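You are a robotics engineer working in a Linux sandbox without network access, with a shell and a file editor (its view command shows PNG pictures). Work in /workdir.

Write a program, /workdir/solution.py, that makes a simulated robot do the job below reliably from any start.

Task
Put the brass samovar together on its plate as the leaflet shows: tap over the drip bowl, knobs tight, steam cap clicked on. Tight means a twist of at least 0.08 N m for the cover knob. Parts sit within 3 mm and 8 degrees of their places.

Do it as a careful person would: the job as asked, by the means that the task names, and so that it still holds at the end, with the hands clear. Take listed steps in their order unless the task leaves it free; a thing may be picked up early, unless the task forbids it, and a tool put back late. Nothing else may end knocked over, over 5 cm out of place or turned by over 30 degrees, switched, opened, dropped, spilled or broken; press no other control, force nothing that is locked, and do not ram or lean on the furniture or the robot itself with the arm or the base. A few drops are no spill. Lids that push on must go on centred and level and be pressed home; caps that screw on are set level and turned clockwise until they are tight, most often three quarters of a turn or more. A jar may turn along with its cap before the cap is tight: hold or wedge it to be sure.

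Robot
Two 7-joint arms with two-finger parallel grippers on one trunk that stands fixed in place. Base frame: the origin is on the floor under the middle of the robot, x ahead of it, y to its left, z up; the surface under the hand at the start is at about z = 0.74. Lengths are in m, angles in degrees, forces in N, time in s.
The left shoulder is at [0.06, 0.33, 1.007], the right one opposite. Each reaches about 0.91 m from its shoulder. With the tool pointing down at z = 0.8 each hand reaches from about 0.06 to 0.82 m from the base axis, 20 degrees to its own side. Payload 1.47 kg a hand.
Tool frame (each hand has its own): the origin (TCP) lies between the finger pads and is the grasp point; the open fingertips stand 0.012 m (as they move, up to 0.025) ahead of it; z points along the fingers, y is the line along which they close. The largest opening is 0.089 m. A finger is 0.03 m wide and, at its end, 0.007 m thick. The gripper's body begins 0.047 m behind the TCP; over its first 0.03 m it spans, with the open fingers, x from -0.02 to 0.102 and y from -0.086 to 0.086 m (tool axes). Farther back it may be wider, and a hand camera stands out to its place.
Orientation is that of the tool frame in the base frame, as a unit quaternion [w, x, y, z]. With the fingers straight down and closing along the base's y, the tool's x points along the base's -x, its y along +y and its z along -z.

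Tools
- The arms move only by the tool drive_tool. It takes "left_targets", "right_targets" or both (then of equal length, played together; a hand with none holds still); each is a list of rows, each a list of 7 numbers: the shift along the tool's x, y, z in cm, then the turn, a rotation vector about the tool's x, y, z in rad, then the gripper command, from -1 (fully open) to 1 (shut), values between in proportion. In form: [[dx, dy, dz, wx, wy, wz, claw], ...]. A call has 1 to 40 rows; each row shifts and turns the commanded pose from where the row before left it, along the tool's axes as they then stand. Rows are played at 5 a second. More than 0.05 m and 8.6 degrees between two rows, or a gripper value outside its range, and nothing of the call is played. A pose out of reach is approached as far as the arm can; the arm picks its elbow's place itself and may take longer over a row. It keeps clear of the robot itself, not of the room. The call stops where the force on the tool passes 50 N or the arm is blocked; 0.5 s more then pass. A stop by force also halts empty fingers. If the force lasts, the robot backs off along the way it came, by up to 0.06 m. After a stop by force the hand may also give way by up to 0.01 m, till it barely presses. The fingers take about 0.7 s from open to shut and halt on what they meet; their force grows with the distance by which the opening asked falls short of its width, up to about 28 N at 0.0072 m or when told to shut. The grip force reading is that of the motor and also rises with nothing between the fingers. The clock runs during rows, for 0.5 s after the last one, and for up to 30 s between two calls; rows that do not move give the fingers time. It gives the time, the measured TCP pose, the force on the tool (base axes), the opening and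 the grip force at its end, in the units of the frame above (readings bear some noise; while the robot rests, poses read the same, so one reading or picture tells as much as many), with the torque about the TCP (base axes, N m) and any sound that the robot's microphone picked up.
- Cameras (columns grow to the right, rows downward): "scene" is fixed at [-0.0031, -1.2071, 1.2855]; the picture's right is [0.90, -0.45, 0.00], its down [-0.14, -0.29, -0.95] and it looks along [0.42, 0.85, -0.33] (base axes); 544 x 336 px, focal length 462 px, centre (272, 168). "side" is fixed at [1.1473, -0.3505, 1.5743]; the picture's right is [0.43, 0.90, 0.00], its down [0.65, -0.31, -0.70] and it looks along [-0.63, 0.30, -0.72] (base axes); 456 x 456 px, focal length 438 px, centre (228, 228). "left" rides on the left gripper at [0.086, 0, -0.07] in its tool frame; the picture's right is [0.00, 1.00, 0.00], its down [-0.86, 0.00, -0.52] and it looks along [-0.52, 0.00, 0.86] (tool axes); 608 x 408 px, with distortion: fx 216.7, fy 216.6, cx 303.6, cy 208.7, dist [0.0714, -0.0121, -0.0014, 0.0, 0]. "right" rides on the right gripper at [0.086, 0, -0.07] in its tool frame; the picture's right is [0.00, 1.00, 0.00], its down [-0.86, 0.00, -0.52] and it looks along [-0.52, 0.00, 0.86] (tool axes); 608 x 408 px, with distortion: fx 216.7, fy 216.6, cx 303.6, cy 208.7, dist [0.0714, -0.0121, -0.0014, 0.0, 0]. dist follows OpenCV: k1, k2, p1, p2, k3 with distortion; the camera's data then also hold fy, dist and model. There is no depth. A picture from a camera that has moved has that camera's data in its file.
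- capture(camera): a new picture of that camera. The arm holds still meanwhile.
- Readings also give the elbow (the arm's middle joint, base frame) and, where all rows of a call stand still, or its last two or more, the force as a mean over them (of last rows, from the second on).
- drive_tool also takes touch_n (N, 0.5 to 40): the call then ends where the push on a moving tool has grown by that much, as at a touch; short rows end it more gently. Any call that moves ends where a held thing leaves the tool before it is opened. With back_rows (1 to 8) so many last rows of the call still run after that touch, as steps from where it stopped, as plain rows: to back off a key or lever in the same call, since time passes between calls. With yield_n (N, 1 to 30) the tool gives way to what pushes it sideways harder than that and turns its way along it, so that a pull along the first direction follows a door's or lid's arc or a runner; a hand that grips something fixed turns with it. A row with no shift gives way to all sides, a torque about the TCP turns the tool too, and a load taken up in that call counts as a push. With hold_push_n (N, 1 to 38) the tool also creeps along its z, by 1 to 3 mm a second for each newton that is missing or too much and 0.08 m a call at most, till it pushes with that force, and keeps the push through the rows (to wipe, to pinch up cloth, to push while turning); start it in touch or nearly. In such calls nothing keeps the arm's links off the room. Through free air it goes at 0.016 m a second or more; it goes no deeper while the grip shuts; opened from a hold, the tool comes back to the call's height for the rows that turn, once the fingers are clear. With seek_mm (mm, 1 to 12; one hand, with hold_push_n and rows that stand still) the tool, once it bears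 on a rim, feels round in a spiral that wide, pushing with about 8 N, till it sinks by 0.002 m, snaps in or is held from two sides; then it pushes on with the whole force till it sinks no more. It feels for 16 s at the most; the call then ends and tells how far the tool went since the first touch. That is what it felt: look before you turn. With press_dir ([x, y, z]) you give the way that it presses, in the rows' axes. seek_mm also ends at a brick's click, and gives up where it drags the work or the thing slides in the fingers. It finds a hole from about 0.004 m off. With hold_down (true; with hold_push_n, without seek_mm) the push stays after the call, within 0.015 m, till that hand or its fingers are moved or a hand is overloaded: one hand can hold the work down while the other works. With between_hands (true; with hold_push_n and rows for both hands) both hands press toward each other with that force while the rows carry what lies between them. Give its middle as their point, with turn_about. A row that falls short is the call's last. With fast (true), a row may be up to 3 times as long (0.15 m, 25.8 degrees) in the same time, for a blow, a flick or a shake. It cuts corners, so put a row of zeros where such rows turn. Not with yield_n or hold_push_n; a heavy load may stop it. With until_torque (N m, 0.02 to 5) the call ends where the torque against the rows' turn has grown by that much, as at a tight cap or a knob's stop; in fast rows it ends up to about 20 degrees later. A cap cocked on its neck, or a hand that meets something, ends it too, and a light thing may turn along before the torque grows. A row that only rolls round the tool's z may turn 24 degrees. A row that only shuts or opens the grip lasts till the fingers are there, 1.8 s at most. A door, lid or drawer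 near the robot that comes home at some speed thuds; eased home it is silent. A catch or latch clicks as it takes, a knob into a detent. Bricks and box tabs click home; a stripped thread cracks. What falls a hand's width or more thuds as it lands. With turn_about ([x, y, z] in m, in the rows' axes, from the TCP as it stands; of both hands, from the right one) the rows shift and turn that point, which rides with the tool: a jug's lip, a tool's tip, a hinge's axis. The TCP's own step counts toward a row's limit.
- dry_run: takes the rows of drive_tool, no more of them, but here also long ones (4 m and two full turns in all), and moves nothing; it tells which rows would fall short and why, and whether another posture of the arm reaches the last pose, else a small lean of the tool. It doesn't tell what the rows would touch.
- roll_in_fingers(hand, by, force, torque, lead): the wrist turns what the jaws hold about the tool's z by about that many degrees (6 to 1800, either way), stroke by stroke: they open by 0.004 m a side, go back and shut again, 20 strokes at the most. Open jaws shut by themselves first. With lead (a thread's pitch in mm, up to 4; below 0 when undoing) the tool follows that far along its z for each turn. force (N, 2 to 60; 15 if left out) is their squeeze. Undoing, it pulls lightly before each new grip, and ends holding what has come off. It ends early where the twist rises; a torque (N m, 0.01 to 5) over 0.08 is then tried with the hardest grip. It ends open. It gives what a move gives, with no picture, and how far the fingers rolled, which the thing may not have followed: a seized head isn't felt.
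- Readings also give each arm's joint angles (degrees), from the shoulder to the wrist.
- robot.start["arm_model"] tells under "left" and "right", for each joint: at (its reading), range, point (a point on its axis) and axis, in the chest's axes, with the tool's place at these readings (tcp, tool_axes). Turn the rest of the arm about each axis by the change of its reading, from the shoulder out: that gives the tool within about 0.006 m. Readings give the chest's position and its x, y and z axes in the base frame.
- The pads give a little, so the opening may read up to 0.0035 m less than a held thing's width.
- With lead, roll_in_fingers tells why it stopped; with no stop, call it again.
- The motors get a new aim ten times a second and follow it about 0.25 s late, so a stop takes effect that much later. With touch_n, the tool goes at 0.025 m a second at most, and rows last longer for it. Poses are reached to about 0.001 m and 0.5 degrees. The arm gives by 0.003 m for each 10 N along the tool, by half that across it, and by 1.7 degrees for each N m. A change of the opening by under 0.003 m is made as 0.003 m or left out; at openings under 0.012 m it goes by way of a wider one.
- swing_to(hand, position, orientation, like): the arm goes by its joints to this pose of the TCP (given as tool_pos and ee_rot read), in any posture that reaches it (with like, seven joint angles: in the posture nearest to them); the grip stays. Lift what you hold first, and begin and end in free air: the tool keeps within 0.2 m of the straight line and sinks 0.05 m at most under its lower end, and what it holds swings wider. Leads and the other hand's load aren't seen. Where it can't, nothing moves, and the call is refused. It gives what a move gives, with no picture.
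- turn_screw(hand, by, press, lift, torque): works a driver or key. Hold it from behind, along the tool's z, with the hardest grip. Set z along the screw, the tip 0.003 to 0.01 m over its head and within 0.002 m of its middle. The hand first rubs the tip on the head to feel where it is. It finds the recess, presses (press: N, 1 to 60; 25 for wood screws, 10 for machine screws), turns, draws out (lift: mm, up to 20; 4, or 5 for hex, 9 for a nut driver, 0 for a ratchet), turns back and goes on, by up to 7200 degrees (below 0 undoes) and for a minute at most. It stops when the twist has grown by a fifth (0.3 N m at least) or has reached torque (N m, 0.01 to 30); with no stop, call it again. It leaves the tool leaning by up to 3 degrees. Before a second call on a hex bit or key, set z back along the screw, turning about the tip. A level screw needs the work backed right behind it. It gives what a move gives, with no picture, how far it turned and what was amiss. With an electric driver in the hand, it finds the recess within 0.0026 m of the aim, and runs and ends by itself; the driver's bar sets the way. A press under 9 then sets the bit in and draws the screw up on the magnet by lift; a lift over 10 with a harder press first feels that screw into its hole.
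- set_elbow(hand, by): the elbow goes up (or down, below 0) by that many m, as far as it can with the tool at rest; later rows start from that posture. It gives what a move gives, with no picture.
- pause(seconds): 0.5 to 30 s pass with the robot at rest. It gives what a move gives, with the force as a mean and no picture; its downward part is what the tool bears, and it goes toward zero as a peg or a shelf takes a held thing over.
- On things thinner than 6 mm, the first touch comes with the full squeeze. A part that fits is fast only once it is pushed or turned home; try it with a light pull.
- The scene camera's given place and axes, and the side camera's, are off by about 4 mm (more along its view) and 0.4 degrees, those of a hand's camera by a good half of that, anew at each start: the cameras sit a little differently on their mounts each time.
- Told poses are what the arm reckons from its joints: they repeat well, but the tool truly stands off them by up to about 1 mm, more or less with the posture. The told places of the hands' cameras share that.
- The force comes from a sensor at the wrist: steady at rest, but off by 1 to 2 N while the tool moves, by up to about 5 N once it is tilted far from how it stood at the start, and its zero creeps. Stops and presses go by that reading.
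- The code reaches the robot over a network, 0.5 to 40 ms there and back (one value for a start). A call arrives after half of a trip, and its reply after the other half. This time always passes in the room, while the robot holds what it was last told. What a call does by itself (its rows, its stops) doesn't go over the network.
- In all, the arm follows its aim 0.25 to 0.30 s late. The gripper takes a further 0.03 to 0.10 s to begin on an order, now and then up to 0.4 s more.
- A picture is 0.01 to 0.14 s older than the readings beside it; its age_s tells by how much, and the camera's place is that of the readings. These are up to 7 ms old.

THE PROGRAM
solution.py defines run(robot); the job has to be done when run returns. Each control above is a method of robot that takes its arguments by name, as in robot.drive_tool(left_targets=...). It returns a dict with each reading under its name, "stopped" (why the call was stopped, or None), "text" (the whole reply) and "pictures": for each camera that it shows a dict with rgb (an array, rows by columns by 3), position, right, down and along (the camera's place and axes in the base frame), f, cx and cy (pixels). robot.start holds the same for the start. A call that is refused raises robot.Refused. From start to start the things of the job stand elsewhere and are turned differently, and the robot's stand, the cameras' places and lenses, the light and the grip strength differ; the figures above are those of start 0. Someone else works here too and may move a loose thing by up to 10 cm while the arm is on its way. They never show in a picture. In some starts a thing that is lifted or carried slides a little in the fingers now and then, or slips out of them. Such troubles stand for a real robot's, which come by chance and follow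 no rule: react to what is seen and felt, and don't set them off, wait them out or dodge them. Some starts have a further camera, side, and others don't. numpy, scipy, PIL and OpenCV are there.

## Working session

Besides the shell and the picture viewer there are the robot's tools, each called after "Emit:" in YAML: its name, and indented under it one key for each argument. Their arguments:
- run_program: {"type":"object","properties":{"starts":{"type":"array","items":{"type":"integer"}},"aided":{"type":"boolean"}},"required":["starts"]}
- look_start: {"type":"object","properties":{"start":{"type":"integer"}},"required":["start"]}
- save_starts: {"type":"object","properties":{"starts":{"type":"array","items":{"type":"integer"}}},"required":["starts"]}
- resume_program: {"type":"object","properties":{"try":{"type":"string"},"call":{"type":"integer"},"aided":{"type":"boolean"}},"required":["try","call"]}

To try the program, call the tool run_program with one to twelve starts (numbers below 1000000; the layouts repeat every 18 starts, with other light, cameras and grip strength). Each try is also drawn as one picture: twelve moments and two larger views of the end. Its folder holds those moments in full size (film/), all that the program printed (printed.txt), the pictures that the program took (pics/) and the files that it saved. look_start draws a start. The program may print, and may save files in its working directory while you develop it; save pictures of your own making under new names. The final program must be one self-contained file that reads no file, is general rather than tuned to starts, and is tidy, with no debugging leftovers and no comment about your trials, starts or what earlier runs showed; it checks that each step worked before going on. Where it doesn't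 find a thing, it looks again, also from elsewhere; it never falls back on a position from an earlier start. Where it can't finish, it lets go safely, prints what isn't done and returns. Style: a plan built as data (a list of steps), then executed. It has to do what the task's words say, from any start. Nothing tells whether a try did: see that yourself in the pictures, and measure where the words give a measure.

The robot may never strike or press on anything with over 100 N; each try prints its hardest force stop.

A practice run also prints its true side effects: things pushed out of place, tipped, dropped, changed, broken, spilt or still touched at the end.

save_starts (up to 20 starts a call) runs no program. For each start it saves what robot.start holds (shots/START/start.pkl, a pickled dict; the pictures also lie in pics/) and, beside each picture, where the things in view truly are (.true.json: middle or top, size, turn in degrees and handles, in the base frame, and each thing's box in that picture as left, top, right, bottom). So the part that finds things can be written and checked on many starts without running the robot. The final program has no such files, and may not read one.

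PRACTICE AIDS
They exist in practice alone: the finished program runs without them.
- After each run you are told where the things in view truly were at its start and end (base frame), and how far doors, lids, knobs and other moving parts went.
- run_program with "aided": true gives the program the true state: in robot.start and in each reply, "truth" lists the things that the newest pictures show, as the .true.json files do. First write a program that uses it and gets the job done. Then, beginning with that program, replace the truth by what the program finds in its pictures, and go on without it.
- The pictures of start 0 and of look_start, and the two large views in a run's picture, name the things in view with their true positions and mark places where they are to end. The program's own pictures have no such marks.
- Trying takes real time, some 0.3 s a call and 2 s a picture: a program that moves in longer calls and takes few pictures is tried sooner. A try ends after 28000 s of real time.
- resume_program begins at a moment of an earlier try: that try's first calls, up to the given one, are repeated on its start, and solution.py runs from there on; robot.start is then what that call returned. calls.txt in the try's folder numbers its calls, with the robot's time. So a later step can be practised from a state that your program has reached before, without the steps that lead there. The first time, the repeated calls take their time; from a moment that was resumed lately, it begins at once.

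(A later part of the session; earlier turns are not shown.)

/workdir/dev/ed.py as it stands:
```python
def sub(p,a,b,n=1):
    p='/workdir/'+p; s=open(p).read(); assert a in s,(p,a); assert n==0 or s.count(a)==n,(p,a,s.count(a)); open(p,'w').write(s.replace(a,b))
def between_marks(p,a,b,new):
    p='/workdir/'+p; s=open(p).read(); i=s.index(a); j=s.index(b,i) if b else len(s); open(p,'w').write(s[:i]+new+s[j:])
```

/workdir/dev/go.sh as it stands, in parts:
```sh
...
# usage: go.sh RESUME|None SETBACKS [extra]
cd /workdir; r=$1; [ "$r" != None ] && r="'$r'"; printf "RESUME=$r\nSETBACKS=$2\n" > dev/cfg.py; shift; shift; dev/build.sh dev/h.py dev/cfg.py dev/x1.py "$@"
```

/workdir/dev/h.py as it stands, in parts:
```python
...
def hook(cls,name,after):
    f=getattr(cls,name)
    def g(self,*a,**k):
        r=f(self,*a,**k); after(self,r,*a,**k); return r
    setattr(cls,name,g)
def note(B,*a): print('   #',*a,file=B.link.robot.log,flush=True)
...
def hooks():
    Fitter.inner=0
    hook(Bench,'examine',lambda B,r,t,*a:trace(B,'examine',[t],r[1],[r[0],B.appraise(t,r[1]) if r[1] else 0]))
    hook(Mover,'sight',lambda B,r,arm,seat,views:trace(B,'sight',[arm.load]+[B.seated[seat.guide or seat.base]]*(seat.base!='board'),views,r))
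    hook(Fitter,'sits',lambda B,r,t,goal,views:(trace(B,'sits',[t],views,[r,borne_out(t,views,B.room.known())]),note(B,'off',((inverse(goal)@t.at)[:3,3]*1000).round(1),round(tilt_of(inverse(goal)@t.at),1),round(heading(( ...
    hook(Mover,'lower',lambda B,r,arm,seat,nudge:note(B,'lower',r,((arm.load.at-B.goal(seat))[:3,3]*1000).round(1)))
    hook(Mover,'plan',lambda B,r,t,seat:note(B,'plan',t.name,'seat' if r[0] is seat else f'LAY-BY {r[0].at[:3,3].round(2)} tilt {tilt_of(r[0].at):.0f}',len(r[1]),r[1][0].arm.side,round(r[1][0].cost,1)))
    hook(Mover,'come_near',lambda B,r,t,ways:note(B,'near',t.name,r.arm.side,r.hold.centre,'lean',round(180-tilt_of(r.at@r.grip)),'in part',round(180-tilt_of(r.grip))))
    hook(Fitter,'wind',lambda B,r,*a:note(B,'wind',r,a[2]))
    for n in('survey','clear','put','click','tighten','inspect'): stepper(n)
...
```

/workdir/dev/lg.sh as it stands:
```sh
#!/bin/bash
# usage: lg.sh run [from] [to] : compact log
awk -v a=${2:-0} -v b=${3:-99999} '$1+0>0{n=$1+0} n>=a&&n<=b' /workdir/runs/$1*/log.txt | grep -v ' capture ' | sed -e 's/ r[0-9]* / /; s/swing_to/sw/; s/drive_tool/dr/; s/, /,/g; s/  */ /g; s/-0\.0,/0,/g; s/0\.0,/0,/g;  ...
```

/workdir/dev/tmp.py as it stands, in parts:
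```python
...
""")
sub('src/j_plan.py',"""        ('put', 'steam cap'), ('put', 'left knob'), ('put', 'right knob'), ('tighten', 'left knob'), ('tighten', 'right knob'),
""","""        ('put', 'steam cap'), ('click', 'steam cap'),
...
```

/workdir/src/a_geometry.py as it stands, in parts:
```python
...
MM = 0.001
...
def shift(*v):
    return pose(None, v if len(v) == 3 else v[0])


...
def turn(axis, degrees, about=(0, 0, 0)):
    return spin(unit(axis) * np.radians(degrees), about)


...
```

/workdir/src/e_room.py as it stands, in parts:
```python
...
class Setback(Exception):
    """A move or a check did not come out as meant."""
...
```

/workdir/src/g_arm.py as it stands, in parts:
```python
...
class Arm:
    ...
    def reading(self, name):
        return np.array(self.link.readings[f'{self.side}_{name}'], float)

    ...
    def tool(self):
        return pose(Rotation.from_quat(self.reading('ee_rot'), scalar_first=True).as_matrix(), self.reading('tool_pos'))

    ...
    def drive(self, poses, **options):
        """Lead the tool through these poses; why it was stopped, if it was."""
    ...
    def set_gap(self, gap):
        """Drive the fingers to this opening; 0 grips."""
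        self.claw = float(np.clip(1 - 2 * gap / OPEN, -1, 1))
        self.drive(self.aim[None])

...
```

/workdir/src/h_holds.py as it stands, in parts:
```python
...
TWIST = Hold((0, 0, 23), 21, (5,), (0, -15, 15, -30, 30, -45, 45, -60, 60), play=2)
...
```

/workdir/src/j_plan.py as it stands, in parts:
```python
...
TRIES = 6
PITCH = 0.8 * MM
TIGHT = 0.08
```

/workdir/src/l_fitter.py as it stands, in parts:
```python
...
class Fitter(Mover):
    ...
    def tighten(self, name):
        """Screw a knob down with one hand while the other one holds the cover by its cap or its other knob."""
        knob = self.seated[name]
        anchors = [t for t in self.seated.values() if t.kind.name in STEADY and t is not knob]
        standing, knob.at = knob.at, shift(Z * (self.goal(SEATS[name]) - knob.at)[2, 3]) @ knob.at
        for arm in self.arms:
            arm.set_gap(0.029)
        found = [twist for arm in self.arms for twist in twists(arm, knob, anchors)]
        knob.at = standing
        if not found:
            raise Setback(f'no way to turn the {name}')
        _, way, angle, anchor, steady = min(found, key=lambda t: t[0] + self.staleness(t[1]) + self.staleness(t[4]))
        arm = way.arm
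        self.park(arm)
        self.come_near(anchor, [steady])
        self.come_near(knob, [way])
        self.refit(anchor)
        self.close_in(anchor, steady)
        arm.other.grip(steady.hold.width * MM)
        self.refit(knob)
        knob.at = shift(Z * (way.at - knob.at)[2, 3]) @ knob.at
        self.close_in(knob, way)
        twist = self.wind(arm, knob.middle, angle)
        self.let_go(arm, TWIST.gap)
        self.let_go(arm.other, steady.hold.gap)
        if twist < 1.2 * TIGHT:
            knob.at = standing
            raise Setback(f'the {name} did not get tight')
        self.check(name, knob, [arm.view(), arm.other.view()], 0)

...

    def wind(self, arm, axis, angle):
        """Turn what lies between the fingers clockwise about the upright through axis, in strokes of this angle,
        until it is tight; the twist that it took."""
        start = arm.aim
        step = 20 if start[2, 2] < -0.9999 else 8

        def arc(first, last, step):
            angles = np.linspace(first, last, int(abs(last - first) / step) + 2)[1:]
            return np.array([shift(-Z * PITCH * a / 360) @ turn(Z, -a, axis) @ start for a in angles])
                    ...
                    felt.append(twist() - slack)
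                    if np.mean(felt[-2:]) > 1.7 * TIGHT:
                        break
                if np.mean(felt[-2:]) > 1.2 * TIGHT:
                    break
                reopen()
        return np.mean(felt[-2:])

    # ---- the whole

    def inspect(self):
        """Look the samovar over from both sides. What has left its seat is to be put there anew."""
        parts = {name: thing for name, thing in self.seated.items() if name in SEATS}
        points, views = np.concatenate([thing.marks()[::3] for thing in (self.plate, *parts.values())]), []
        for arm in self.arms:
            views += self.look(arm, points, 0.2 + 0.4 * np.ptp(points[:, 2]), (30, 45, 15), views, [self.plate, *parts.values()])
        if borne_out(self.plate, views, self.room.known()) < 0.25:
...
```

```bash
cd /workdir/dev; W=190 ./lg.sh 027 358 392 | grep -v TEXT; echo ...;  W=190 ./lg.sh 027 715 775 | grep -v TEXT | cut -c1-175
```

```text
 # sits knob 1 [1. 0.58] true-mine [ 0. -0.6 -0.5] tilt 0/0.2 yaw -7.0/0.0
 # off [-0.2 0.1 0.3] 0.1 -0.0
== tighten left knob
359 t588.5 dr left 1x[0,0,0,0,0,-0.0] c0.35 [0.6256,0.0144,1.0557] F [0.3,-0.6,0.2] M [0.08,0.05,-0.01] gap 0.0288 0.1 
360 t589.3 dr right 1x[0,0,0,0,0,-0.0] c0.35 [0.6474,-0.0806,0.95] F [1.1,0.4,-0.8] M [0.09,0.02,0.18] gap 0.0292 0.1 
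361 t593.7 sw left [0.2804,0.3601,1.1399] [-5,-46,-1,126,-1,101,-6] F [0.3,0,-0.1] M [0.01,0.05,-0.01] gap 0.0288 0.0 
362 t594.5 dr right 1x[0,0,0,0,0,-0.0] c0.35 [0.6476,-0.0807,0.95] F [0.8,0.4,-0.8] M [0.08,0.03,0.13] gap 0.0292 0.0 
363 t595.5 sw right [0.6441,-0.0828,0.9904] [-6,50,9,74,76,99,-124] F [1.0,0.3,-0.9] M [0.1,0.04,0.16] gap 0.0292 0.1 
364 t599.9 sw right [0.6297,-0.0755,0.9843] [5,25,1,96,66,70,65] F [1.0,0.2,-0.2] M [-0.03,0.07,0.15] gap 0.0292 0.0 
 # near knob 1 right (0,0,21) lean 60 in part 60
365 t601.2 dr left 1x[0,0,0,0,0,-0.0] c0.44 [0.2802,0.3599,1.1397] F [0.3,-0.6,-0.2] M [0.08,0.06,-0.01] gap 0.0248 0.0 
366 t603.1 sw left [0.6131,0.078,1.0149] [21,16,6,94,-10,58,32] F [0.9,-0.1,0.4] M [-0.02,0.14,-0.02] gap 0.0248 0.1 
 # near knob 2 left (0,0,23) lean 15 in part 15
369 t604.1 dr right 2x[0.01,-0.04,3.0,0,0,0.0] c0.35 [0.6307,-0.0489,0.9697] F [1.3,-0.1,-0.4] M [0.02,0.08,0.17] gap 0.0295 0.1 
370 t605.7 dr right 5x[0,0,2.0,0,0,0.0] c0.35 {'touch_n': 4} [0.6306,-0.0322,0.9591] F [1.1,0.4,-0.2] M [-0.04,0.08,0.15] gap 0.0292 0.0 
371 t607.0 dr right 1x[0,0,0,0,0,0.0] c1.00 [0.6306,-0.0323,0.9606] F [1.1,0.4,-0.2] M [0,0.07,0.14] gap 0.0209 27.9 
374 t608.0 dr left 2x[-0.01,-0.04,3.0,0,0,0.0] c0.44 [0.6204,0.0788,0.9855] F [0.8,-0.3,0.5] M [0.04,0.13,0.01] gap 0.0248 0.0 
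375 t609.3 dr left 4x[0,0,2.0,0,0,-0.0] c0.44 {'touch_n': 4} [0.6254,0.0788,0.9664] F [0.6,-0.1,-0.1] M [0,0.1,0.0] gap 0.0248 0.1 
376 t610.2 dr left 1x[0,0,0,0,0,-0.0] c1.00 [0.6254,0.0788,0.9665] F [0,-0.5,-0.3] M [0.08,0.06,0.01] gap 0.0209 27.5 
377 t615.0 dr left 21x[0.09,-1.48,0.06,-0.75,0,2.78] c1.00 {'until_torque': 0.05} [0.6288,0.0832,0.9664] F [0.4,-1.1,-0.3] M [0.06,0.04,-0.01] gap 0.0209 28.0 stopped in row 11 (left hand): 
378 t615.9 dr left 1x[0,0,0,0,0,0.0] c0.44 [0.6287,0.0832,0.9664] F [0.3,-0.3,-0.2] M [0.02,0.05,-0.01] gap 0.0245 0.1 
379 t616.6 dr left 1x[-0.04,-0.09,0.01,0,0,-0.0] c0.44 [0.6293,0.0842,0.9662] F [0.5,-0.5,0.0] M [0.06,0.09,-0.01] gap 0.0245 0.1 
380 t619.3 dr left 10x[0.05,0.7,0,0.35,0,-1.31] c0.44 [0.6258,0.079,0.9671] F [0,-0.1,0.0] M [0,0.02,-0.02] gap 0.0245 0.1 
381 t620.2 dr left 1x[0,0,0,0,0,-0.0] c1.00 [0.6261,0.0787,0.9662] F [0.5,-0.6,0.0] M [0.03,0.08,-0.02] gap 0.0209 27.9 
382 t621.4 dr left 3x[0,0,0,0,0,-0.0] c1.00 [0.6261,0.0787,0.9662] F [0.5,-0.7,-0.1] M [0.01,0.06,-0.01] gap 0.0209 27.8 
383 t622.1 dr left 1x[0,-0.03,0,-0.02,0,0.06] c1.00 [0.6261,0.079,0.9662] F [0.6,-0.2,-0.1] M [0.01,0.05,0.0] gap 0.0209 27.9 
384 t623.2 dr left 3x[0,0,0,0,0,-0.0] c1.00 [0.6261,0.0789,0.9662] F [0.3,-0.1,0.2] M [0.01,0.07,0.0] gap 0.0209 27.4 
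385 t624.0 dr left 1x[0,-0.03,0,-0.02,0,0.06] c1.00 [0.6262,0.0792,0.9662] F [0.4,-0.2,-0.1] M [0.06,0.07,0.01] gap 0.0209 28.4 
386 t625.1 dr left 3x[0,0,0,0,0,-0.0] c1.00 [0.6262,0.0792,0.9662] F [0.6,0.1,0.0] M [0,0.07,-0.02] gap 0.0209 28.4 
387 t625.8 dr left 1x[0,-0.03,0,-0.02,0,0.06] c1.00 [0.6262,0.0795,0.9662] F [0.2,0.1,-0.1] M [-0.01,0.01,0.01] gap 0.0209 27.8 
388 t627.0 dr left 3x[0,0,0,0,0,0.0] c1.00 [0.6262,0.0795,0.9662] F [0,0.1,-0.1] M [0,0.01,0.0] gap 0.0209 27.8 
389 t627.7 dr left 1x[0,-0.03,0,-0.02,0,0.06] c1.00 [0.6262,0.0797,0.9662] F [0.6,0.1,0.0] M [0.03,0.08,0.01] gap 0.0209 27.9 
390 t628.8 dr left 3x[0,0,0,0,0,-0.0] c1.00 [0.6262,0.0797,0.9662] F [0.6,-0.2,-0.2] M [0.06,0.09,0.01] gap 0.0209 28.0 
391 t629.6 dr left 1x[0,-0.03,0,-0.02,0,0.06] c1.00 [0.6263,0.08,0.9662] F [0.3,-0.1,-0.2] M [0,0.03,0.02] gap 0.0209 27.7 
392 t630.7 dr left 3x[0,0,0,0,0,0.0] c1.00 [0.6263,0.0799,0.9662] F [0.5,0.1,-0.1] M [0.01,0.06,0.01] gap 0.0209 27.7 
...
715 t1004.6 dr left 3x[0,0,0,0,0,-0.0] c1.00 [0.6273,0.0825,0.9665] F [0.8,-0.5,-0.2] M [0.07,0.08,-0.01] gap 0.0209 27.9 
716 t1005.3 dr left 1x[0,-0.03,0,-0.02,0,0.06] c1.00 [0.6273,0.0827,0.9665] F [0.4,-0.2,-0.1] M [0.06,0.03,0.0] gap 0.0209 27.8 
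717 t1006.4 dr left 3x[0,0,0,0,0,-0.0] c1.00 [0.6273,0.0827,0.9665] F [0.4,-0.5,-0.2] M [0.08,0.07,-0.02] gap 0.0209 28.0 
718 t1007.4 dr left 1x[0,0,0,0,0,-0.0] c0.44 [0.6273,0.0826,0.9665] F [0.2,-0.6,-0.2] M [0.05,0.05,-0.01] gap 0.0245 0.1 
719 t1009.5 dr left 8x[0.04,0.54,0,0.27,0,-1.01] c0.44 [0.6255,0.0782,0.9669] F [0.5,-0.7,0.1] M [0.08,0.07,0.01] gap 0.0245 0.1 
720 t1010.4 dr left 1x[0,0,0,0,0,-0.0] c1.00 [0.625,0.0787,0.9665] F [1.4,0.8,-0.1] M [0.08,0.09,0.02] gap 0.0209 27.7 
721 t1016.4 dr left 21x[0.09,-1.48,0.06,-0.75,0,2.78] c1.00 {'until_torque': 0.05} [0.634,0.0807,0.9662] F [0.7,-0.6,-0.2] M [0.11,0.12,-0.04] gap 0.0209 28.1 
722 t1017.3 dr left 1x[0,0,0,0,0,-0.0] c0.44 [0.6347,0.0799,0.9662] F [0.4,-0.9,-0.1] M [0.12,0.07,-0.05] gap 0.0245 0.1 
723 t1021.8 dr left 20x[0.11,1.48,-0.01,0.75,0,-2.78] c0.44 [0.6249,0.0788,0.967] F [0.2,-0.6,-0.3] M [0.06,0.05,0.01] gap 0.0245 0.0 
724 t1022.8 dr left 1x[0,0,0,0,0,-0.0] c1.00 [0.625,0.079,0.9673] F [0.4,0.9,0.3] M [0.09,0.04,0.02] gap 0.0209 27.6 
725 t1029.1 dr left 21x[0.09,-1.48,0.06,-0.75,0,2.78] c1.00 {'until_torque': 0.05} [0.635,0.0807,0.9666] F [0,-0.4,-0.1] M [0.11,0.09,-0.05] gap 0.0209 27.7 
726 t1030.3 dr left 1x[0,0,0,0,0,-0.0] c0.44 [0.6351,0.0804,0.9665] F [0.5,-0.6,-0.1] M [0.07,0.09,-0.03] gap 0.0245 0.0 
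727 t1034.9 dr left 20x[0.11,1.48,-0.01,0.75,0,-2.78] c0.44 [0.6256,0.0788,0.9673] F [0.5,-0.8,0.0] M [0.11,0.1,0.02] gap 0.0245 0.0 
728 t1035.8 dr left 1x[0,0,0,0,0,-0.0] c1.00 [0.6257,0.079,0.9674] F [0.3,0.5,0.3] M [0.11,0.02,0.04] gap 0.0209 27.8 
729 t1037.8 dr left 21x[0.09,-1.48,0.06,-0.75,0,2.78] c1.00 {'until_torque': 0.05} [0.626,0.0815,0.9671] F [-0.7,-1.0,0.1] M [0.12,0.13,-0.11] gap 0.0209 27.8 stopped in row 8
730 t1038.8 dr left 1x[0,0,0,0,0,-0.0] c0.44 [0.627,0.083,0.9671] F [0.1,-0.7,-0.1] M [0.07,0.02,0.0] gap 0.0248 0.1 
731 t1039.5 dr left 1x[-0.02,-0.16,0.08,0,0,0.0] c0.44 [0.6276,0.0836,0.966] F [0.2,-0.8,-0.1] M [0.05,0.06,-0.01] gap 0.0248 0.3 
732 t1041.2 dr left 6x[0.03,0.43,0,0.22,0,-0.8] c0.44 [0.627,0.0802,0.9666] F [0.3,-0.5,-0.2] M [0.06,0.06,0.01] gap 0.0248 0.0 
733 t1042.1 dr left 1x[0,0,0,0,0,-0.0] c1.00 [0.6268,0.0792,0.9665] F [0.1,-1.8,-0.2] M [0.02,0.07,-0.01] gap 0.0209 28.0 
734 t1043.3 dr left 3x[0,0,0,0,0,-0.0] c1.00 [0.6268,0.0793,0.9665] F [0.2,-2.5,-0.3] M [0.01,0.09,-0.02] gap 0.0209 27.3 
735 t1044.0 dr left 1x[0,-0.03,0,-0.02,0,0.06] c1.00 [0.6269,0.0799,0.9666] F [2.2,-3.4,-0.2] M [0.09,0.07,0.12] gap 0.0209 28.1 
736 t1045.1 dr left 3x[0,0,0,0,0,-0.0] c1.00 [0.6269,0.0799,0.9666] F [2.1,-3.1,0.0] M [0.05,0.05,0.11] gap 0.0209 27.5 
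737 t1045.9 dr left 1x[0,-0.03,0,-0.02,0,0.06] c1.00 [0.6272,0.0801,0.9666] F [1.6,-3.4,-0.1] M [0.04,-0.03,0.14] gap 0.0209 28.2 
738 t1047.0 dr left 3x[0,0,0,0,0,-0.0] c1.00 [0.6272,0.0801,0.9666] F [1.6,-3.2,-0.1] M [0.05,0.02,0.13] gap 0.0209 27.2 
 # wind 0.13955510208435146 165
739 t1047.9 dr left 1x[0,0,0,0,0,-0.0] c0.44 [0.6265,0.0811,0.9664] F [0.5,-0.9,-0.2] M [0.06,0.09,-0.01] gap 0.0245 0.2 
740 t1049.3 dr left 4x[0,0,-5.0,0,0,-0.0] c0.44 [0.614,0.0818,1.0151] F [0.6,-0.4,-0.3] M [0.04,0.1,0.01] gap 0.0245 0.1 
741 t1050.2 dr right 1x[0,0,0,0,0,0.0] c0.35 [0.6302,-0.0323,0.9607] F [1.4,0.2,0.4] M [-0.08,0.11,0.2] gap 0.0295 0.0 
742 t1051.5 dr right 4x[0,0,-5.0,0,0,0.0] c0.35 [0.6299,-0.0754,0.9852] F [1.4,0.6,-0.2] M [-0.04,0.1,0.21] gap 0.0295 0.1 
 # sits knob 2 [1. 0.85] true-mine [-0.3 -0.7 0.5] tilt 0/0.3 yaw -78.0/0.0
 # off [ 1. 0.3 -0.6] 0.5 0.0
== tighten right knob
745 t1052.5 dr left 1x[0,0,0,0,0,-0.0] c0.35 [0.6141,0.082,1.0147] F [0.2,-0.6,-0.1] M [0.07,0.05,0.02] gap 0.0284 0.1 
746 t1053.2 dr right 1x[0,0,0,0,0,0.0] c0.35 [0.6301,-0.075,0.9855] F [1.4,0.6,-0.1] M [-0.06,0.11,0.2] gap 0.0295 0.0 
747 t1057.5 sw right [0.2794,-0.3606,1.1396] [-5,-47,-2,126,-1,101,-6] F [0.7,0.7,-0.1] M [-0.12,0.11,0.03] gap 0.0295 0.1 
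748 t1058.2 dr left 1x[0,0,0,0,0,-0.0] c0.35 [0.6138,0.0819,1.0149] F [0.5,-0.7,-0.2] M [0.09,0.07,0.01] gap 0.0284 0.1 
749 t1060.4 sw left [0.6161,0.1441,1.0699] [-3,17,2,94,61,80,70] F [0.2,-1.0,-0.2] M [0.02,0.03,-0.03] gap 0.0284 0.0 
750 t1061.3 sw left [0.631,0.1388,0.9805] [-3,25,3,97,63,75,62] F [0.3,-0.7,0.3] M [0.09,0.05,-0.03] gap 0.0284 0.1 
 # near knob 2 left (0,0,21) lean 60 in part 60
751 t1062.0 dr right 1x[0,0,0,0,0,-0.0] c0.44 [0.2802,-0.3602,1.1394] F [0.4,0.6,-0.1] M [-0.1,0.07,0.02] gap 0.0245 0.1 
752 t1064.6 sw right [0.6481,-0.045,1.0074] [12,48,6,44,24,95,-102] F [0.7,0.8,-0.4] M [-0.1,0.11,0.1] gap 0.0245 0.0 
 # near knob 1 right (0,0,23) lean 30 in part 30
755 t1065.7 dr left 2x[0.04,0.01,2.98,0,0,-0.0] c0.35 [0.6316,0.1135,0.9653] F [0.1,-0.9,0.3] M [0.07,0.04,-0.02] gap 0.0284 0.1 
756 t1067.0 dr left 4x[0,0,2.0,0,0,-0.0] c0.35 {'touch_n': 4} [0.6317,0.0959,0.9548] F [0.3,-0.6,-0.2] M [-0.01,0.04,-0.04] gap 0.0284 0.0 
757 t1067.9 dr left 1x[0,0,0,0,0,-0.0] c1.00 [0.6318,0.0959,0.9548] F [0.6,-0.9,0.0] M [0.05,0.04,-0.05] gap 0.0203 27.7 
760 t1068.9 dr right 2x[-0.03,-0.01,2.98,0,0,0.0] c0.44 [0.6403,-0.0327,0.9818] F [1.1,0.9,0.3] M [-0.14,0.14,0.12] gap 0.0245 0.0 
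761 t1070.2 dr right 4x[0,0,2.0,0,0,0.0] c0.44 {'touch_n': 4} [0.6359,-0.0236,0.9644] F [0.7,0.8,-0.2] M [-0.11,0.1,0.1] gap 0.0245 0.2 
762 t1071.2 dr right 1x[0,0,0,0,0,0.0] c1.00 [0.6358,-0.0237,0.9643] F [0.5,0.4,-0.1] M [-0.14,0.12,0.13] gap 0.0209 27.8 
763 t1075.3 dr right 16x[0.11,-2.09,0.09,-1.05,0,1.81] c1.00 {'until_torque': 0.05} [0.6212,-0.0148,0.964] F [-0.1,1.1,0.3] M [-0.04,0.1,0.01] gap 0.0209 27.5 stopped in row 1
764 t1076.4 dr right 1x[0,0,0,0,0,-0.0] c0.44 [0.6212,-0.0148,0.9641] F [0.7,0,0.1] M [-0.02,0.1,0.04] gap 0.0252 0.1 
765 t1077.2 dr right 1x[-0.05,0.01,-0.06,0,0,-0.0] c0.44 [0.6197,-0.0148,0.964] F [0.7,0.5,0.1] M [-0.08,0.1,-0.01] gap 0.0252 0.0 
766 t1080.7 dr right 15x[0.14,2.08,0.05,1.05,0,-1.81] c0.44 [0.6353,-0.0234,0.9659] F [0.8,0.6,0.3] M [-0.11,0.1,0.09] gap 0.0252 0.1 
767 t1081.6 dr right 1x[0,0,0,0,0,0.0] c1.00 [0.6352,-0.0237,0.965] F [1.1,0.5,0.3] M [-0.15,0.15,0.15] gap 0.0209 28.1 
768 t1082.8 dr right 3x[0,0,0,0,0,0.0] c1.00 [0.6352,-0.0236,0.965] F [1.0,0.6,0.4] M [-0.17,0.13,0.14] gap 0.0209 28.1 
769 t1083.5 dr right 1x[0,-0.07,0,-0.03,0,0.06] c1.00 [0.6343,-0.0239,0.9649] F [0.9,1.7,-0.5] M [-0.11,0.09,0.13] gap 0.0209 28.0 
770 t1084.6 dr right 3x[0,0,0,0,0,0.0] c1.00 [0.6343,-0.0241,0.9649] F [1.1,1.8,-0.4] M [-0.12,0.12,0.14] gap 0.0209 28.0 
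771 t1085.4 dr right 1x[0,-0.07,0,-0.03,0,0.06] c1.00 [0.634,-0.0242,0.9648] F [0.9,1.6,0.0] M [-0.14,0.1,0.1] gap 0.0209 27.6 
772 t1086.5 dr right 3x[0,0,0,0,0,0.0] c1.00 [0.634,-0.0242,0.9648] F [0.9,1.4,0.0] M [-0.14,0.1,0.11] gap 0.0209 27.9 
773 t1087.2 dr right 1x[0,-0.07,0,-0.03,0,0.06] c1.00 [0.6335,-0.024,0.9649] F [1.5,1.1,-0.4] M [-0.13,0.17,0.14] gap 0.0209 27.7 
774 t1088.4 dr right 3x[0,0,0,0,0,0.0] c1.00 [0.6336,-0.0239,0.965] F [1.1,0.4,-0.1] M [-0.18,0.13,0.11] gap 0.0209 28.1 
775 t1089.1 dr right 1x[0,-0.07,0,-0.03,0,0.06] c1.00 [0.6326,-0.0245,0.9648] F [1.1,1.6,-0.1] M [-0.13,0.08,0.1] gap 0.0209 27.9 
```

View /workdir/runs/027_start8/film.png

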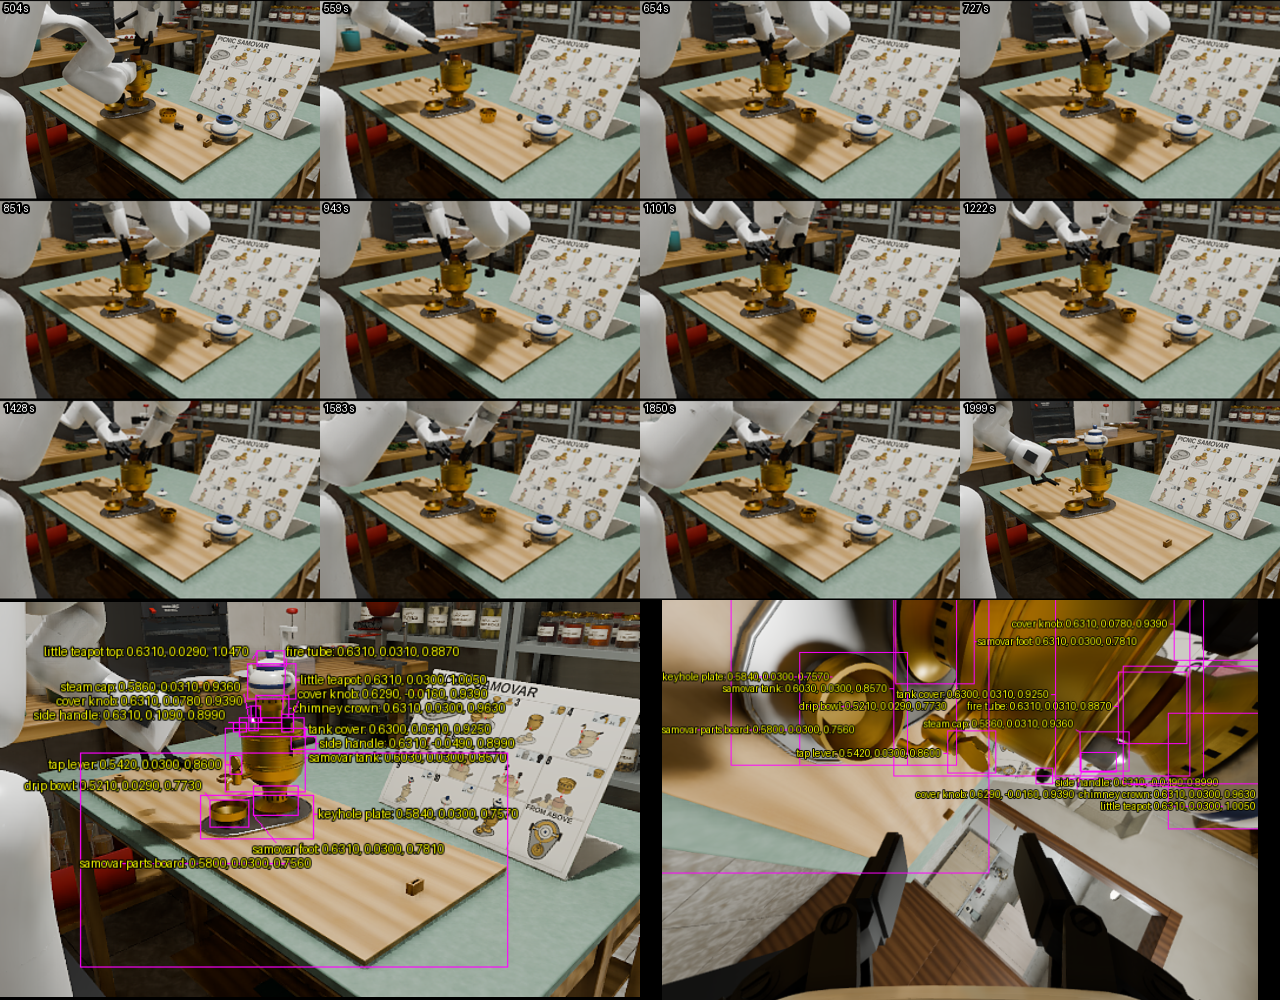

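```bash
cd /workdir/dev; W=190 ./lg.sh 027 1508 1534 | grep -v TEXT | cut -c1-165; W=170 ./lg.sh 027 1535 | grep -E "#|==|touch_n" | cut -c1-170; grep -c "stopped in" ../runs/027*/log.txt
```

```text
1508 t1855.0 dr right 4x[0.03,0.54,0.01,0.27,0,-0.47] c0.44 [0.6348,-0.0234,0.9649] F [0.4,1.2,0.3] M [-0.16,0.04,0.13] gap 0.0245 0.0 
1509 t1855.9 dr right 1x[0,0,0,0,0,0.0] c1.00 [0.635,-0.0234,0.9648] F [0.2,0.8,0.1] M [-0.12,0.01,0.16] gap 0.0209 27.2 
1510 t1857.1 dr right 3x[0,0,0,0,0,0.0] c1.00 [0.6349,-0.0234,0.9648] F [0,0.7,0.2] M [-0.14,-0.04,0.14] gap 0.0209 28.7 
1511 t1857.8 dr right 1x[0,-0.07,0,-0.03,0,0.06] c1.00 [0.6345,-0.0233,0.9646] F [-0.3,0.3,0.7] M [-0.17,0.03,0.26] gap 0.0209 27.7 
1512 t1858.9 dr right 3x[0,0,0,0,0,0.0] c1.00 [0.6345,-0.0234,0.9646] F [-0.6,0.7,0.5] M [-0.17,0.05,0.25] gap 0.0209 27.8 
1513 t1859.7 dr right 1x[0,-0.07,0,-0.03,0,0.06] c1.00 [0.634,-0.0235,0.9646] F [-0.5,0.7,0.6] M [-0.18,0.03,0.25] gap 0.0209 27.9 
1514 t1860.8 dr right 3x[0,0,0,0,0,0.0] c1.00 [0.634,-0.0236,0.9646] F [-0.6,0.6,0.7] M [-0.19,0,0.22] gap 0.0209 27.8 
1515 t1861.5 dr right 1x[0,-0.07,0,-0.03,0,0.06] c1.00 [0.633,-0.0238,0.9646] F [-0.5,0.4,0.1] M [-0.12,0,0.25] gap 0.0209 28.0 
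1516 t1862.7 dr right 3x[0,0,0,0,0,0.0] c1.00 [0.6331,-0.0238,0.9646] F [-0.7,0.3,0.1] M [-0.12,0.01,0.22] gap 0.0209 27.2 
1517 t1863.4 dr right 1x[0,-0.07,0,-0.03,0,0.06] c1.00 [0.632,-0.0239,0.9644] F [-0.6,0.9,0.6] M [-0.15,0.04,0.3] gap 0.0209 27.5 
1518 t1864.5 dr right 3x[0,0,0,0,0,-0.0] c1.00 [0.632,-0.024,0.9644] F [-0.8,0.8,0.4] M [-0.11,0.05,0.3] gap 0.0209 27.7 
1519 t1865.2 dr right 1x[0,-0.07,0,-0.03,0,0.06] c1.00 [0.632,-0.0247,0.9646] F [-0.3,0.7,1.4] M [-0.1,0.14,0.25] gap 0.0209 28.3 
1520 t1866.4 dr right 3x[0,0,0,0,0,0.0] c1.00 [0.6319,-0.0246,0.9646] F [-0.2,0.3,0.5] M [-0.13,0.08,0.19] gap 0.0209 28.5 
1521 t1867.1 dr right 1x[0,-0.07,0,-0.03,0,0.06] c1.00 [0.6312,-0.0242,0.9647] F [-0.3,1.3,0.5] M [-0.13,0.02,0.16] gap 0.0209 27.9 
1522 t1868.2 dr right 3x[0,0,0,0,0,-0.0] c1.00 [0.6312,-0.0243,0.9647] F [0,0.8,0.2] M [-0.1,0.01,0.15] gap 0.0209 27.8 
1523 t1869.0 dr right 1x[0,-0.07,0,-0.03,0,0.06] c1.00 [0.6303,-0.0242,0.9648] F [-0.3,1.3,0.6] M [-0.11,0.04,0.22] gap 0.0209 27.6 
1524 t1870.1 dr right 3x[0,0,0,0,0,0.0] c1.00 [0.6303,-0.0242,0.9648] F [-0.3,1.3,0.6] M [-0.09,0.06,0.21] gap 0.0209 27.7 
1525 t1870.8 dr right 1x[0,-0.07,0,-0.03,0,0.06] c1.00 [0.6298,-0.0244,0.9647] F [-0.4,1.1,0.5] M [-0.07,0.08,0.31] gap 0.0209 27.6 
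1526 t1872.0 dr right 3x[0,0,0,0,0,0.0] c1.00 [0.6298,-0.0244,0.9647] F [-0.7,0.9,0.2] M [-0.1,0.06,0.29] gap 0.0209 28.2 
1527 t1872.7 dr right 1x[0,-0.07,0,-0.03,0,0.06] c1.00 [0.6288,-0.0248,0.9648] F [-1.2,0.9,0.8] M [-0.13,0.09,0.33] gap 0.0209 27.8 
1528 t1873.8 dr right 3x[0,0,0,0,0,0.0] c1.00 [0.6289,-0.0249,0.9648] F [-1.6,1.2,0.8] M [-0.13,0.13,0.33] gap 0.0209 28.0 
 # wind 0.15429819017380222 120
1529 t1874.8 dr right 1x[0,0,0,0,0,0.0] c0.44 [0.6289,-0.025,0.9648] F [0.4,0.6,0.2] M [-0.08,0.04,0.06] gap 0.0245 0.1 
1530 t1876.1 dr right 4x[0,0,-5.0,0,0,0.0] c0.44 [0.6284,-0.0495,1.0081] F [0.3,1.0,0.1] M [-0.15,0.03,0.05] gap 0.0245 0.1 
1531 t1877.0 dr left 1x[0,0,0,0,0,-0.0] c0.35 [0.6315,0.0952,0.9546] F [-0.2,-1.8,0.0] M [0.11,0,0.01] gap 0.0295 0.0 
1532 t1878.4 dr left 4x[0,0,-5.0,0,0,-0.0] c0.35 [0.6315,0.1389,0.9793] F [-0.2,-1.9,0.0] M [0.13,0,0.0] gap 0.0295 0.2 
 # sits knob 1 [1. 0.88] true-mine [-0.6 -0.8 -0.2] tilt 0/0.2 yaw -8.0/0.0
 # off [-0.6 -0.7 -0. ] 0.2 0.0
== put crown
 # examine crown 1 [1. 0.87] true-mine [-0.4 -0.4 0.1] tilt 0/0.2 yaw 239.0/0.3
 # plan crown 1 seat 72 right 2.4
 # near crown 1 right (0,0,29.5) lean 15 in part 15
1542 t1890.0 dr right 5x[0,0,2.4,0,0,-0.0] c-0.62 {'touch_n': 4} [0.6205,-0.155,0.7932] F [0.1,1.0,0.3] M [-0.15,0,0.09] gap 0.0716 0.0 
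 # sight crown 1 [0.61 0.49] true-mine [-0.2 -0.9 -0.3] tilt 0/0.6 yaw 179.0/75.6 true-mine [0.2 0.1 0. ] tilt 0/0.1 yaw 72.0/0.5
1551 t1904.8 dr right 14x[0.83,-0.03,2.99,0,0,-0.0] c1.00 {'touch_n': 3} [0.6305,0.028,0.9864] F [0,1.0,0.8] M [-0.16,0.04,0.05] gap 0.0592 28.3 stopped in row 14 (right 
 # lower True [ 0.2 -0.2 -0.1]
 # sits crown 1 [1. 0.67] true-mine [-0.3 -0.6 -0.1] tilt 0/0.1 yaw 179.0/0.5
 # off [ 0.5 -0.2 0.1] 0.1 -0.0
== put teapot
 # examine pot 1 [1. 0.6] true-mine [-0.5 -0.5 0.1] tilt 0/0.3 yaw 233.0/-127.6
 # plan pot 1 seat 612 right 2.5
 # near pot 1 right (0,0,63.5) lean 20 in part 20
1565 t1925.9 dr right 4x[0,0,1.9,0,0,0.0] c-0.38 {'touch_n': 4} [0.6548,-0.3542,0.8324] F [-0.4,1.0,0.4] M [-0.13,-0.08,0.07] gap 0.0612 0.0 
 # sight pot 1 [0.53 0.75] true-mine [-1.1 -0.1 0. ] tilt 0/0.7 yaw 1.0/0.8 true-mine [-0.8 -0.8 -0.1] tilt 0/0.1 yaw 179.0/0.5
1575 t1943.1 dr right 13x[-0.96,-0.02,2.74,0,0,0.0] c1.00 {'touch_n': 3} [0.6263,0.0275,1.0522] F [0.2,0.8,-0.7] M [-0.16,0.05,0.01] gap 0.052 27.9 stopped in row 13 (rig
 # lower True [ 0.5 -0.5 0.2]
 # sits pot 1 [1. 0.6] true-mine [-1. 0.2 -0.3] tilt 0/0.5 yaw 1.0/0.6
 # off [ 0.5 -0.6 0.2] 0.5 0.1
== put teapot top
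 # examine lid 1 [1. 0.73] true-mine [ 0.1 -0.2 -0.5] tilt 0/0.1 yaw -18.0/-15.2
 # plan lid 1 seat 30 left 3.4
 # near lid 1 left (0,0,25) lean 30 in part 30
1589 t1961.9 dr left 5x[0,0,2.2,0,0,0.0] c0.45 {'touch_n': 4} [0.7953,0.0741,0.7832] F [-0.1,-1.1,0.1] M [0.12,-0.01,0.03] gap 0.0245 0.0 
 # sight lid 1 [0.49 0.52] true-mine [ 0.2 0.3 -0.1] tilt 0/0.4 yaw -32.0/-74.0 true-mine [ 0. 1. -0.] tilt 0/0.2 yaw 1.0/1.8
1598 t1975.8 dr left 11x[1.25,0.01,2.17,0,0,0.0] c1.00 {'touch_n': 3} [0.6285,0.0398,1.0753] F [0.1,-1.3,0.3] M [0.13,0,0.02] gap 0.0148 28.4 stopped in row 10 (left hand
 # lower True [ 0. -0.1 0.4]
 # sits lid 1 [1. 0.65] true-mine [-0.2 -1.1 -0.6] tilt 0/0.1 yaw -32.0/1.8
 # off [0.3 0.7 0.1] 0.1 -0.0
== inspect
 # sits lever 1 [0. 0.24] true-mine [ 0.2 -0.3 -0.6] tilt 0/0.4 yaw 180.0/0.4
 # off [ 0.2 -0.2 -1. ] 0.3 -0.1
 # sits lever 1 [1. 0.58] true-mine [-0.3 -0.2 -0.5] tilt 0/0.7 yaw 180.0/0.6
 # off [ 1. -0.1 -1.2] 0.5 0.1
== end
33
```

```bash
cd /workdir/dev; python3 - <<'E'
from ed import *
between_marks('src/l_fitter.py',"    def wind(self","    # ---- the whole",'''    def stroke(self, arm, axis, angle):
        """Grip, turn clockwise about the upright through axis, let go and turn back; the twist at the stroke's end."""
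        def twist():
            return (arm.reading('moment') + np.cross(arm.tool[:3, 3] - axis, arm.reading('wrist_force')))[2]

        start = arm.aim
        step = np.clip(7 / np.sqrt(np.hypot(*start[:2, 2]) + 0.05), 8, 22)
        angles = np.linspace(0, angle, int(angle / step) + 2)
        arc = np.array([shift(-Z * PITCH * a / 360) @ turn(Z, -a, axis) @ start for a in angles])
        arm.claw = 1.0
        stopped = arm.drive(arc, fast=True)
        strained, gripped = twist(), abs(arm.gap - TWIST.width * MM) < 0.003
        arm.set_gap(TWIST.gap)
        strained -= twist()
        if stopped or not gripped or arm.drive(arc[-2::-1], fast=True):
            raise Setback('the knob could not be turned')
        return strained

    def wind(self, arm, axis, angle):
        """Turn a knob in strokes of this angle, in short ones once it resists; whether it got tight."""
        felt = [0, 0]
        for _ in range(TURNS * 360 // angle + 12):
            felt.append(self.stroke(arm, axis, angle if max(felt[-2:]) < 0.6 * TIGHT else 12))
            if min(felt[-2:]) > 1.25 * TIGHT:
                return True
        return False

''')
sub('src/l_fitter.py',"twist = self.wind(arm","tight = self.wind(arm")
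sub('src/l_fitter.py',"if twist < 1.2 * TIGHT:","if not tight:")
sub('src/j_plan.py',"PITCH = 0.8 * MM\n","PITCH = 0.8 * MM\nTURNS = 8\n")
sub('dev/h.py',"hook(Fitter,'wind',lambda B,r,*a:note(B,'wind',r,a[2]))","hook(Fitter,'stroke',lambda B,r,*a:note(B,'stroke',round(r,3),a[2]))")
E
cat ../src/i_survey.py
```

```text
# ---------------------------------------------------------------- knowing where things are

# The parts in the order in which they are looked for: the big ones first.
LOOSE = ('tank', 'pot', 'tube', 'cover', 'foot', 'bowl', 'crown', 'lid', 'handle', 'handle', 'lever', 'knob', 'knob', 'cap')

# Where the cameras go for the survey, from the board's middle: eye x, target x, y to the arm's side, height.
SURVEY = ((-0.13, -0.09, 0.37, 0.3), (-0.13, -0.09, 0.12, 0.3), (-0.02, 0.07, 0.12, 0.3), (0.04, 0.22, 0.12, 0.34),
          (0.04, 0.22, 0.37, 0.34), (-0.02, 0.07, 0.37, 0.3))


class Bench:
    """Both arms, the room, and the means to find things in it."""

    def __init__(self, robot):
        self.link, self.room = Link(robot), Room()
        self.arms = left, right = [Arm(self.link, self.room, side) for side in ('left', 'right')]
        left.other, right.other = right, left
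        self.board, self.leaflet, self.plate = (Thing(name, KINDS[name]) for name in ('board', 'leaflet', 'plate'))
        self.loose = [Thing(f'{name} {LOOSE[:k].count(name) + 1}', KINDS[name]) for k, name in enumerate(LOOSE)]
        self.room.things = [self.board, self.leaflet, self.plate, *self.loose]

    def point(self, arm, eye, target):
        """Bring the arm's camera to eye, looking at target; whether that could be done."""
        rolls = np.array([0, 10, -10, 25, -25, 50, -50])
        joints, which = arm.chain.solve(np.array([arm.aimed(eye, target, apply(turn(Z, roll), X)) for roll in rolls]), 10)
        return arm.reach_any(joints, abs(rolls[which]) / 10) is not None

    def park(self, arm):
        """Bring an arm to its rest; the other one goes first if it is in the way and has nothing to do."""
        if not arm.retire() and not (arm.other.claw < 1 and arm.other.retire() and arm.retire()):
            raise Setback(f'no free way for the {arm.side} arm to its rest')

    def find_plate(self, views):
        plate = Thing('plate', self.plate.kind)
        if search_fixture(plate, views, (0.36, -0.22, self.room.table + 0.012), (0.8, 0.26), (-8, 0, 8), self.room.known(plate)) < 0.3:
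            raise Setback('the plate was not found')
        self.plate.at = plate.at

    def set_up(self):
        """Raise the arms, calibrate their cameras, and find the plate, the board and the leaflet."""
        views = []
        for arm in self.arms[::-1]:
            pictures = [self.link.robot.start['pictures'][arm.side]]
            if self.point(arm, (0.36, 0.3 * arm.outward, 1.2), (0.55, 0.2 * arm.outward, 0.75)):
                pictures.append(arm.picture())
            arm.camera.mount = calibrate_mount(pictures)
            views += [arm.view(picture) for picture in pictures[1:]]
        self.find_plate(views)
        self.board.at = self.plate.at @ shift(-0.05, 0, 0)
        fit({self.board: belief((0.005, 0.005, 0.0003), (0.02, 0.02, 1))}, views, (), (8, 5, 3, 2))
        middle = self.board.at[:3, 3]
        self.room.counter = middle[1] + 0.61
        for view in views:
            wood = apply(self.board.at, np.array(list(product(np.linspace(-0.16, 0.16, 12), np.linspace(-0.4, 0.4, 30), [0]))))
            view.camera.wood = np.median(sample(view.rgb, view.project(wood[view.sees(wood)])), 0)
        search_fixture(self.leaflet, views, middle + (0.24, -0.35, -0.012), middle + (0.42, -0.16, 0), range(-15, 16, 5))
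        return views

    def sweep(self, raised=0):
        """Views of the whole work place; the arms end at rest."""
        views, middle = [], self.board.at[:3, 3]
        for arm in self.arms[::-1]:
            for eye, target, side, height in SURVEY:
                y = side * arm.outward
                if self.point(arm, middle + (eye, y - raised * arm.outward, height + raised), middle + (target, y, 0)):
                    views.append(arm.view())
            self.park(arm)
        return views

    def bounds(self):
        return self.board.at[:3, 3] + (-0.26, -0.58, -0.012), self.board.at[:3, 3] + (0.42, 0.57, 0)

    def nearer_arm(self, place):
        return min(self.arms, key=lambda arm: np.linalg.norm(arm.shoulder - place))

    def look(self, arm, points, reach, elevations, unlike=(), through=()):
        """A view of these points by this arm's camera, else by the other one's, while the other arm rests."""
        for arm in (arm, arm.other):
            self.park(arm.other)
            view = arm.look_at(points, reach, elevations, [view.eye for view in unlike], through)
            if view is not None:
                return [view]
        return []

    def look_around(self, place):
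        """Views of the surface round a place from three sides."""
        points, views = np.array([*place[:2], self.room.table + 0.02]) + 0.1 * COMPASS[::7] * (1, 1, 0), []
        for _ in range(3):
            views += self.look(self.nearer_arm(place), points, 0.28, (58, 45, 75), views)
        return views

    def appraise(self, thing, views):
        return merit(thing, views, self.room, close=True)

    def examine(self, thing, arm=None):
        """Look closely at a loose thing and fit it anew: whether it is there, and the views."""
        views, radius = [], thing.kind.core.shape.radius
        for needed in (0.65, 0.55, 0.45):
            views += self.look(arm or self.nearer_arm(thing.middle), thing.marks(), 0.13 + 1.2 * thing.kind.shape.radius,
                               (50, 35, 65, 80), views, [thing])
            if not views:
                break
            refine(thing, views, self.room)
            sure = self.appraise(thing, views)
            if sure < 0.65:
                rival = Thing(thing.name, thing.kind, identify(thing, views, [thing.middle], self.room, 0.012 + radius / 2)[1])
                thing.at = self.way_round(rival, thing.at) if self.appraise(rival, views) > sure else thing.at
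                sure = self.appraise(thing, views)
            if sure > needed:
                return True, views
            if sure < needed - 0.4 + 0.1 * len(views) ** 2:
                break
        return False, views

    def way_round(self, thing, before):
        """The thing's pose; the tube, whose ends look alike, keeps as its top the end that was or is up or outermost."""
        if thing.kind.name != 'tube':
            return thing.at
        top = 3 * Z + (unit(thing.middle - self.board.middle) if before is None else before[:3, 2])
        return thing.at if thing.at[:3, 2] @ top > 0 else thing.at @ turn(X, 180, thing.kind.shape.middle)

    def hunt(self, thing, views, low, high):
        """Examine the likeliest places for a lost thing; the close views that bear it out, or None."""
        views = list(views)
        for _ in range(3):
            sure, thing.at = search(thing, views, self.room, low, high)
            if sure < 0.25:
                break
            thing.at = self.way_round(thing, thing.last)
            there, close = self.examine(thing)
            if there:
                return close
            views += close
        thing.at = None
        return None

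    def find(self, thing):
        """Look for a lost thing near where it was last, then everywhere; close views of it."""
        low, high = self.bounds()
        close = None
        if thing.last is not None:
            place, reach = apply(thing.last, thing.kind.shape.middle), np.array([0.17, 0.17, 1])
            close = self.hunt(thing, self.look_around(place), np.maximum(low, place - reach), np.minimum(high, place + reach))
        for raised in (0, 0.07):
            close = close or self.hunt(thing, self.sweep(raised), low, high)
        if not close:
            self.room.missing.add(thing)
            raise Setback(f'the {thing.name} was not found')
        self.room.missing.discard(thing)
        return close

    def survey(self):
        """Find all the parts."""
        views = self.set_up() + self.sweep()
        for thing in self.loose:
            sure, thing.at = search(thing, views, self.room, *self.bounds())
            thing.at = self.way_round(thing, None) if sure > 0.55 else None
        for thing in self.loose:
            if thing.at is None:
                self.hunt(thing, views, *self.bounds())
```

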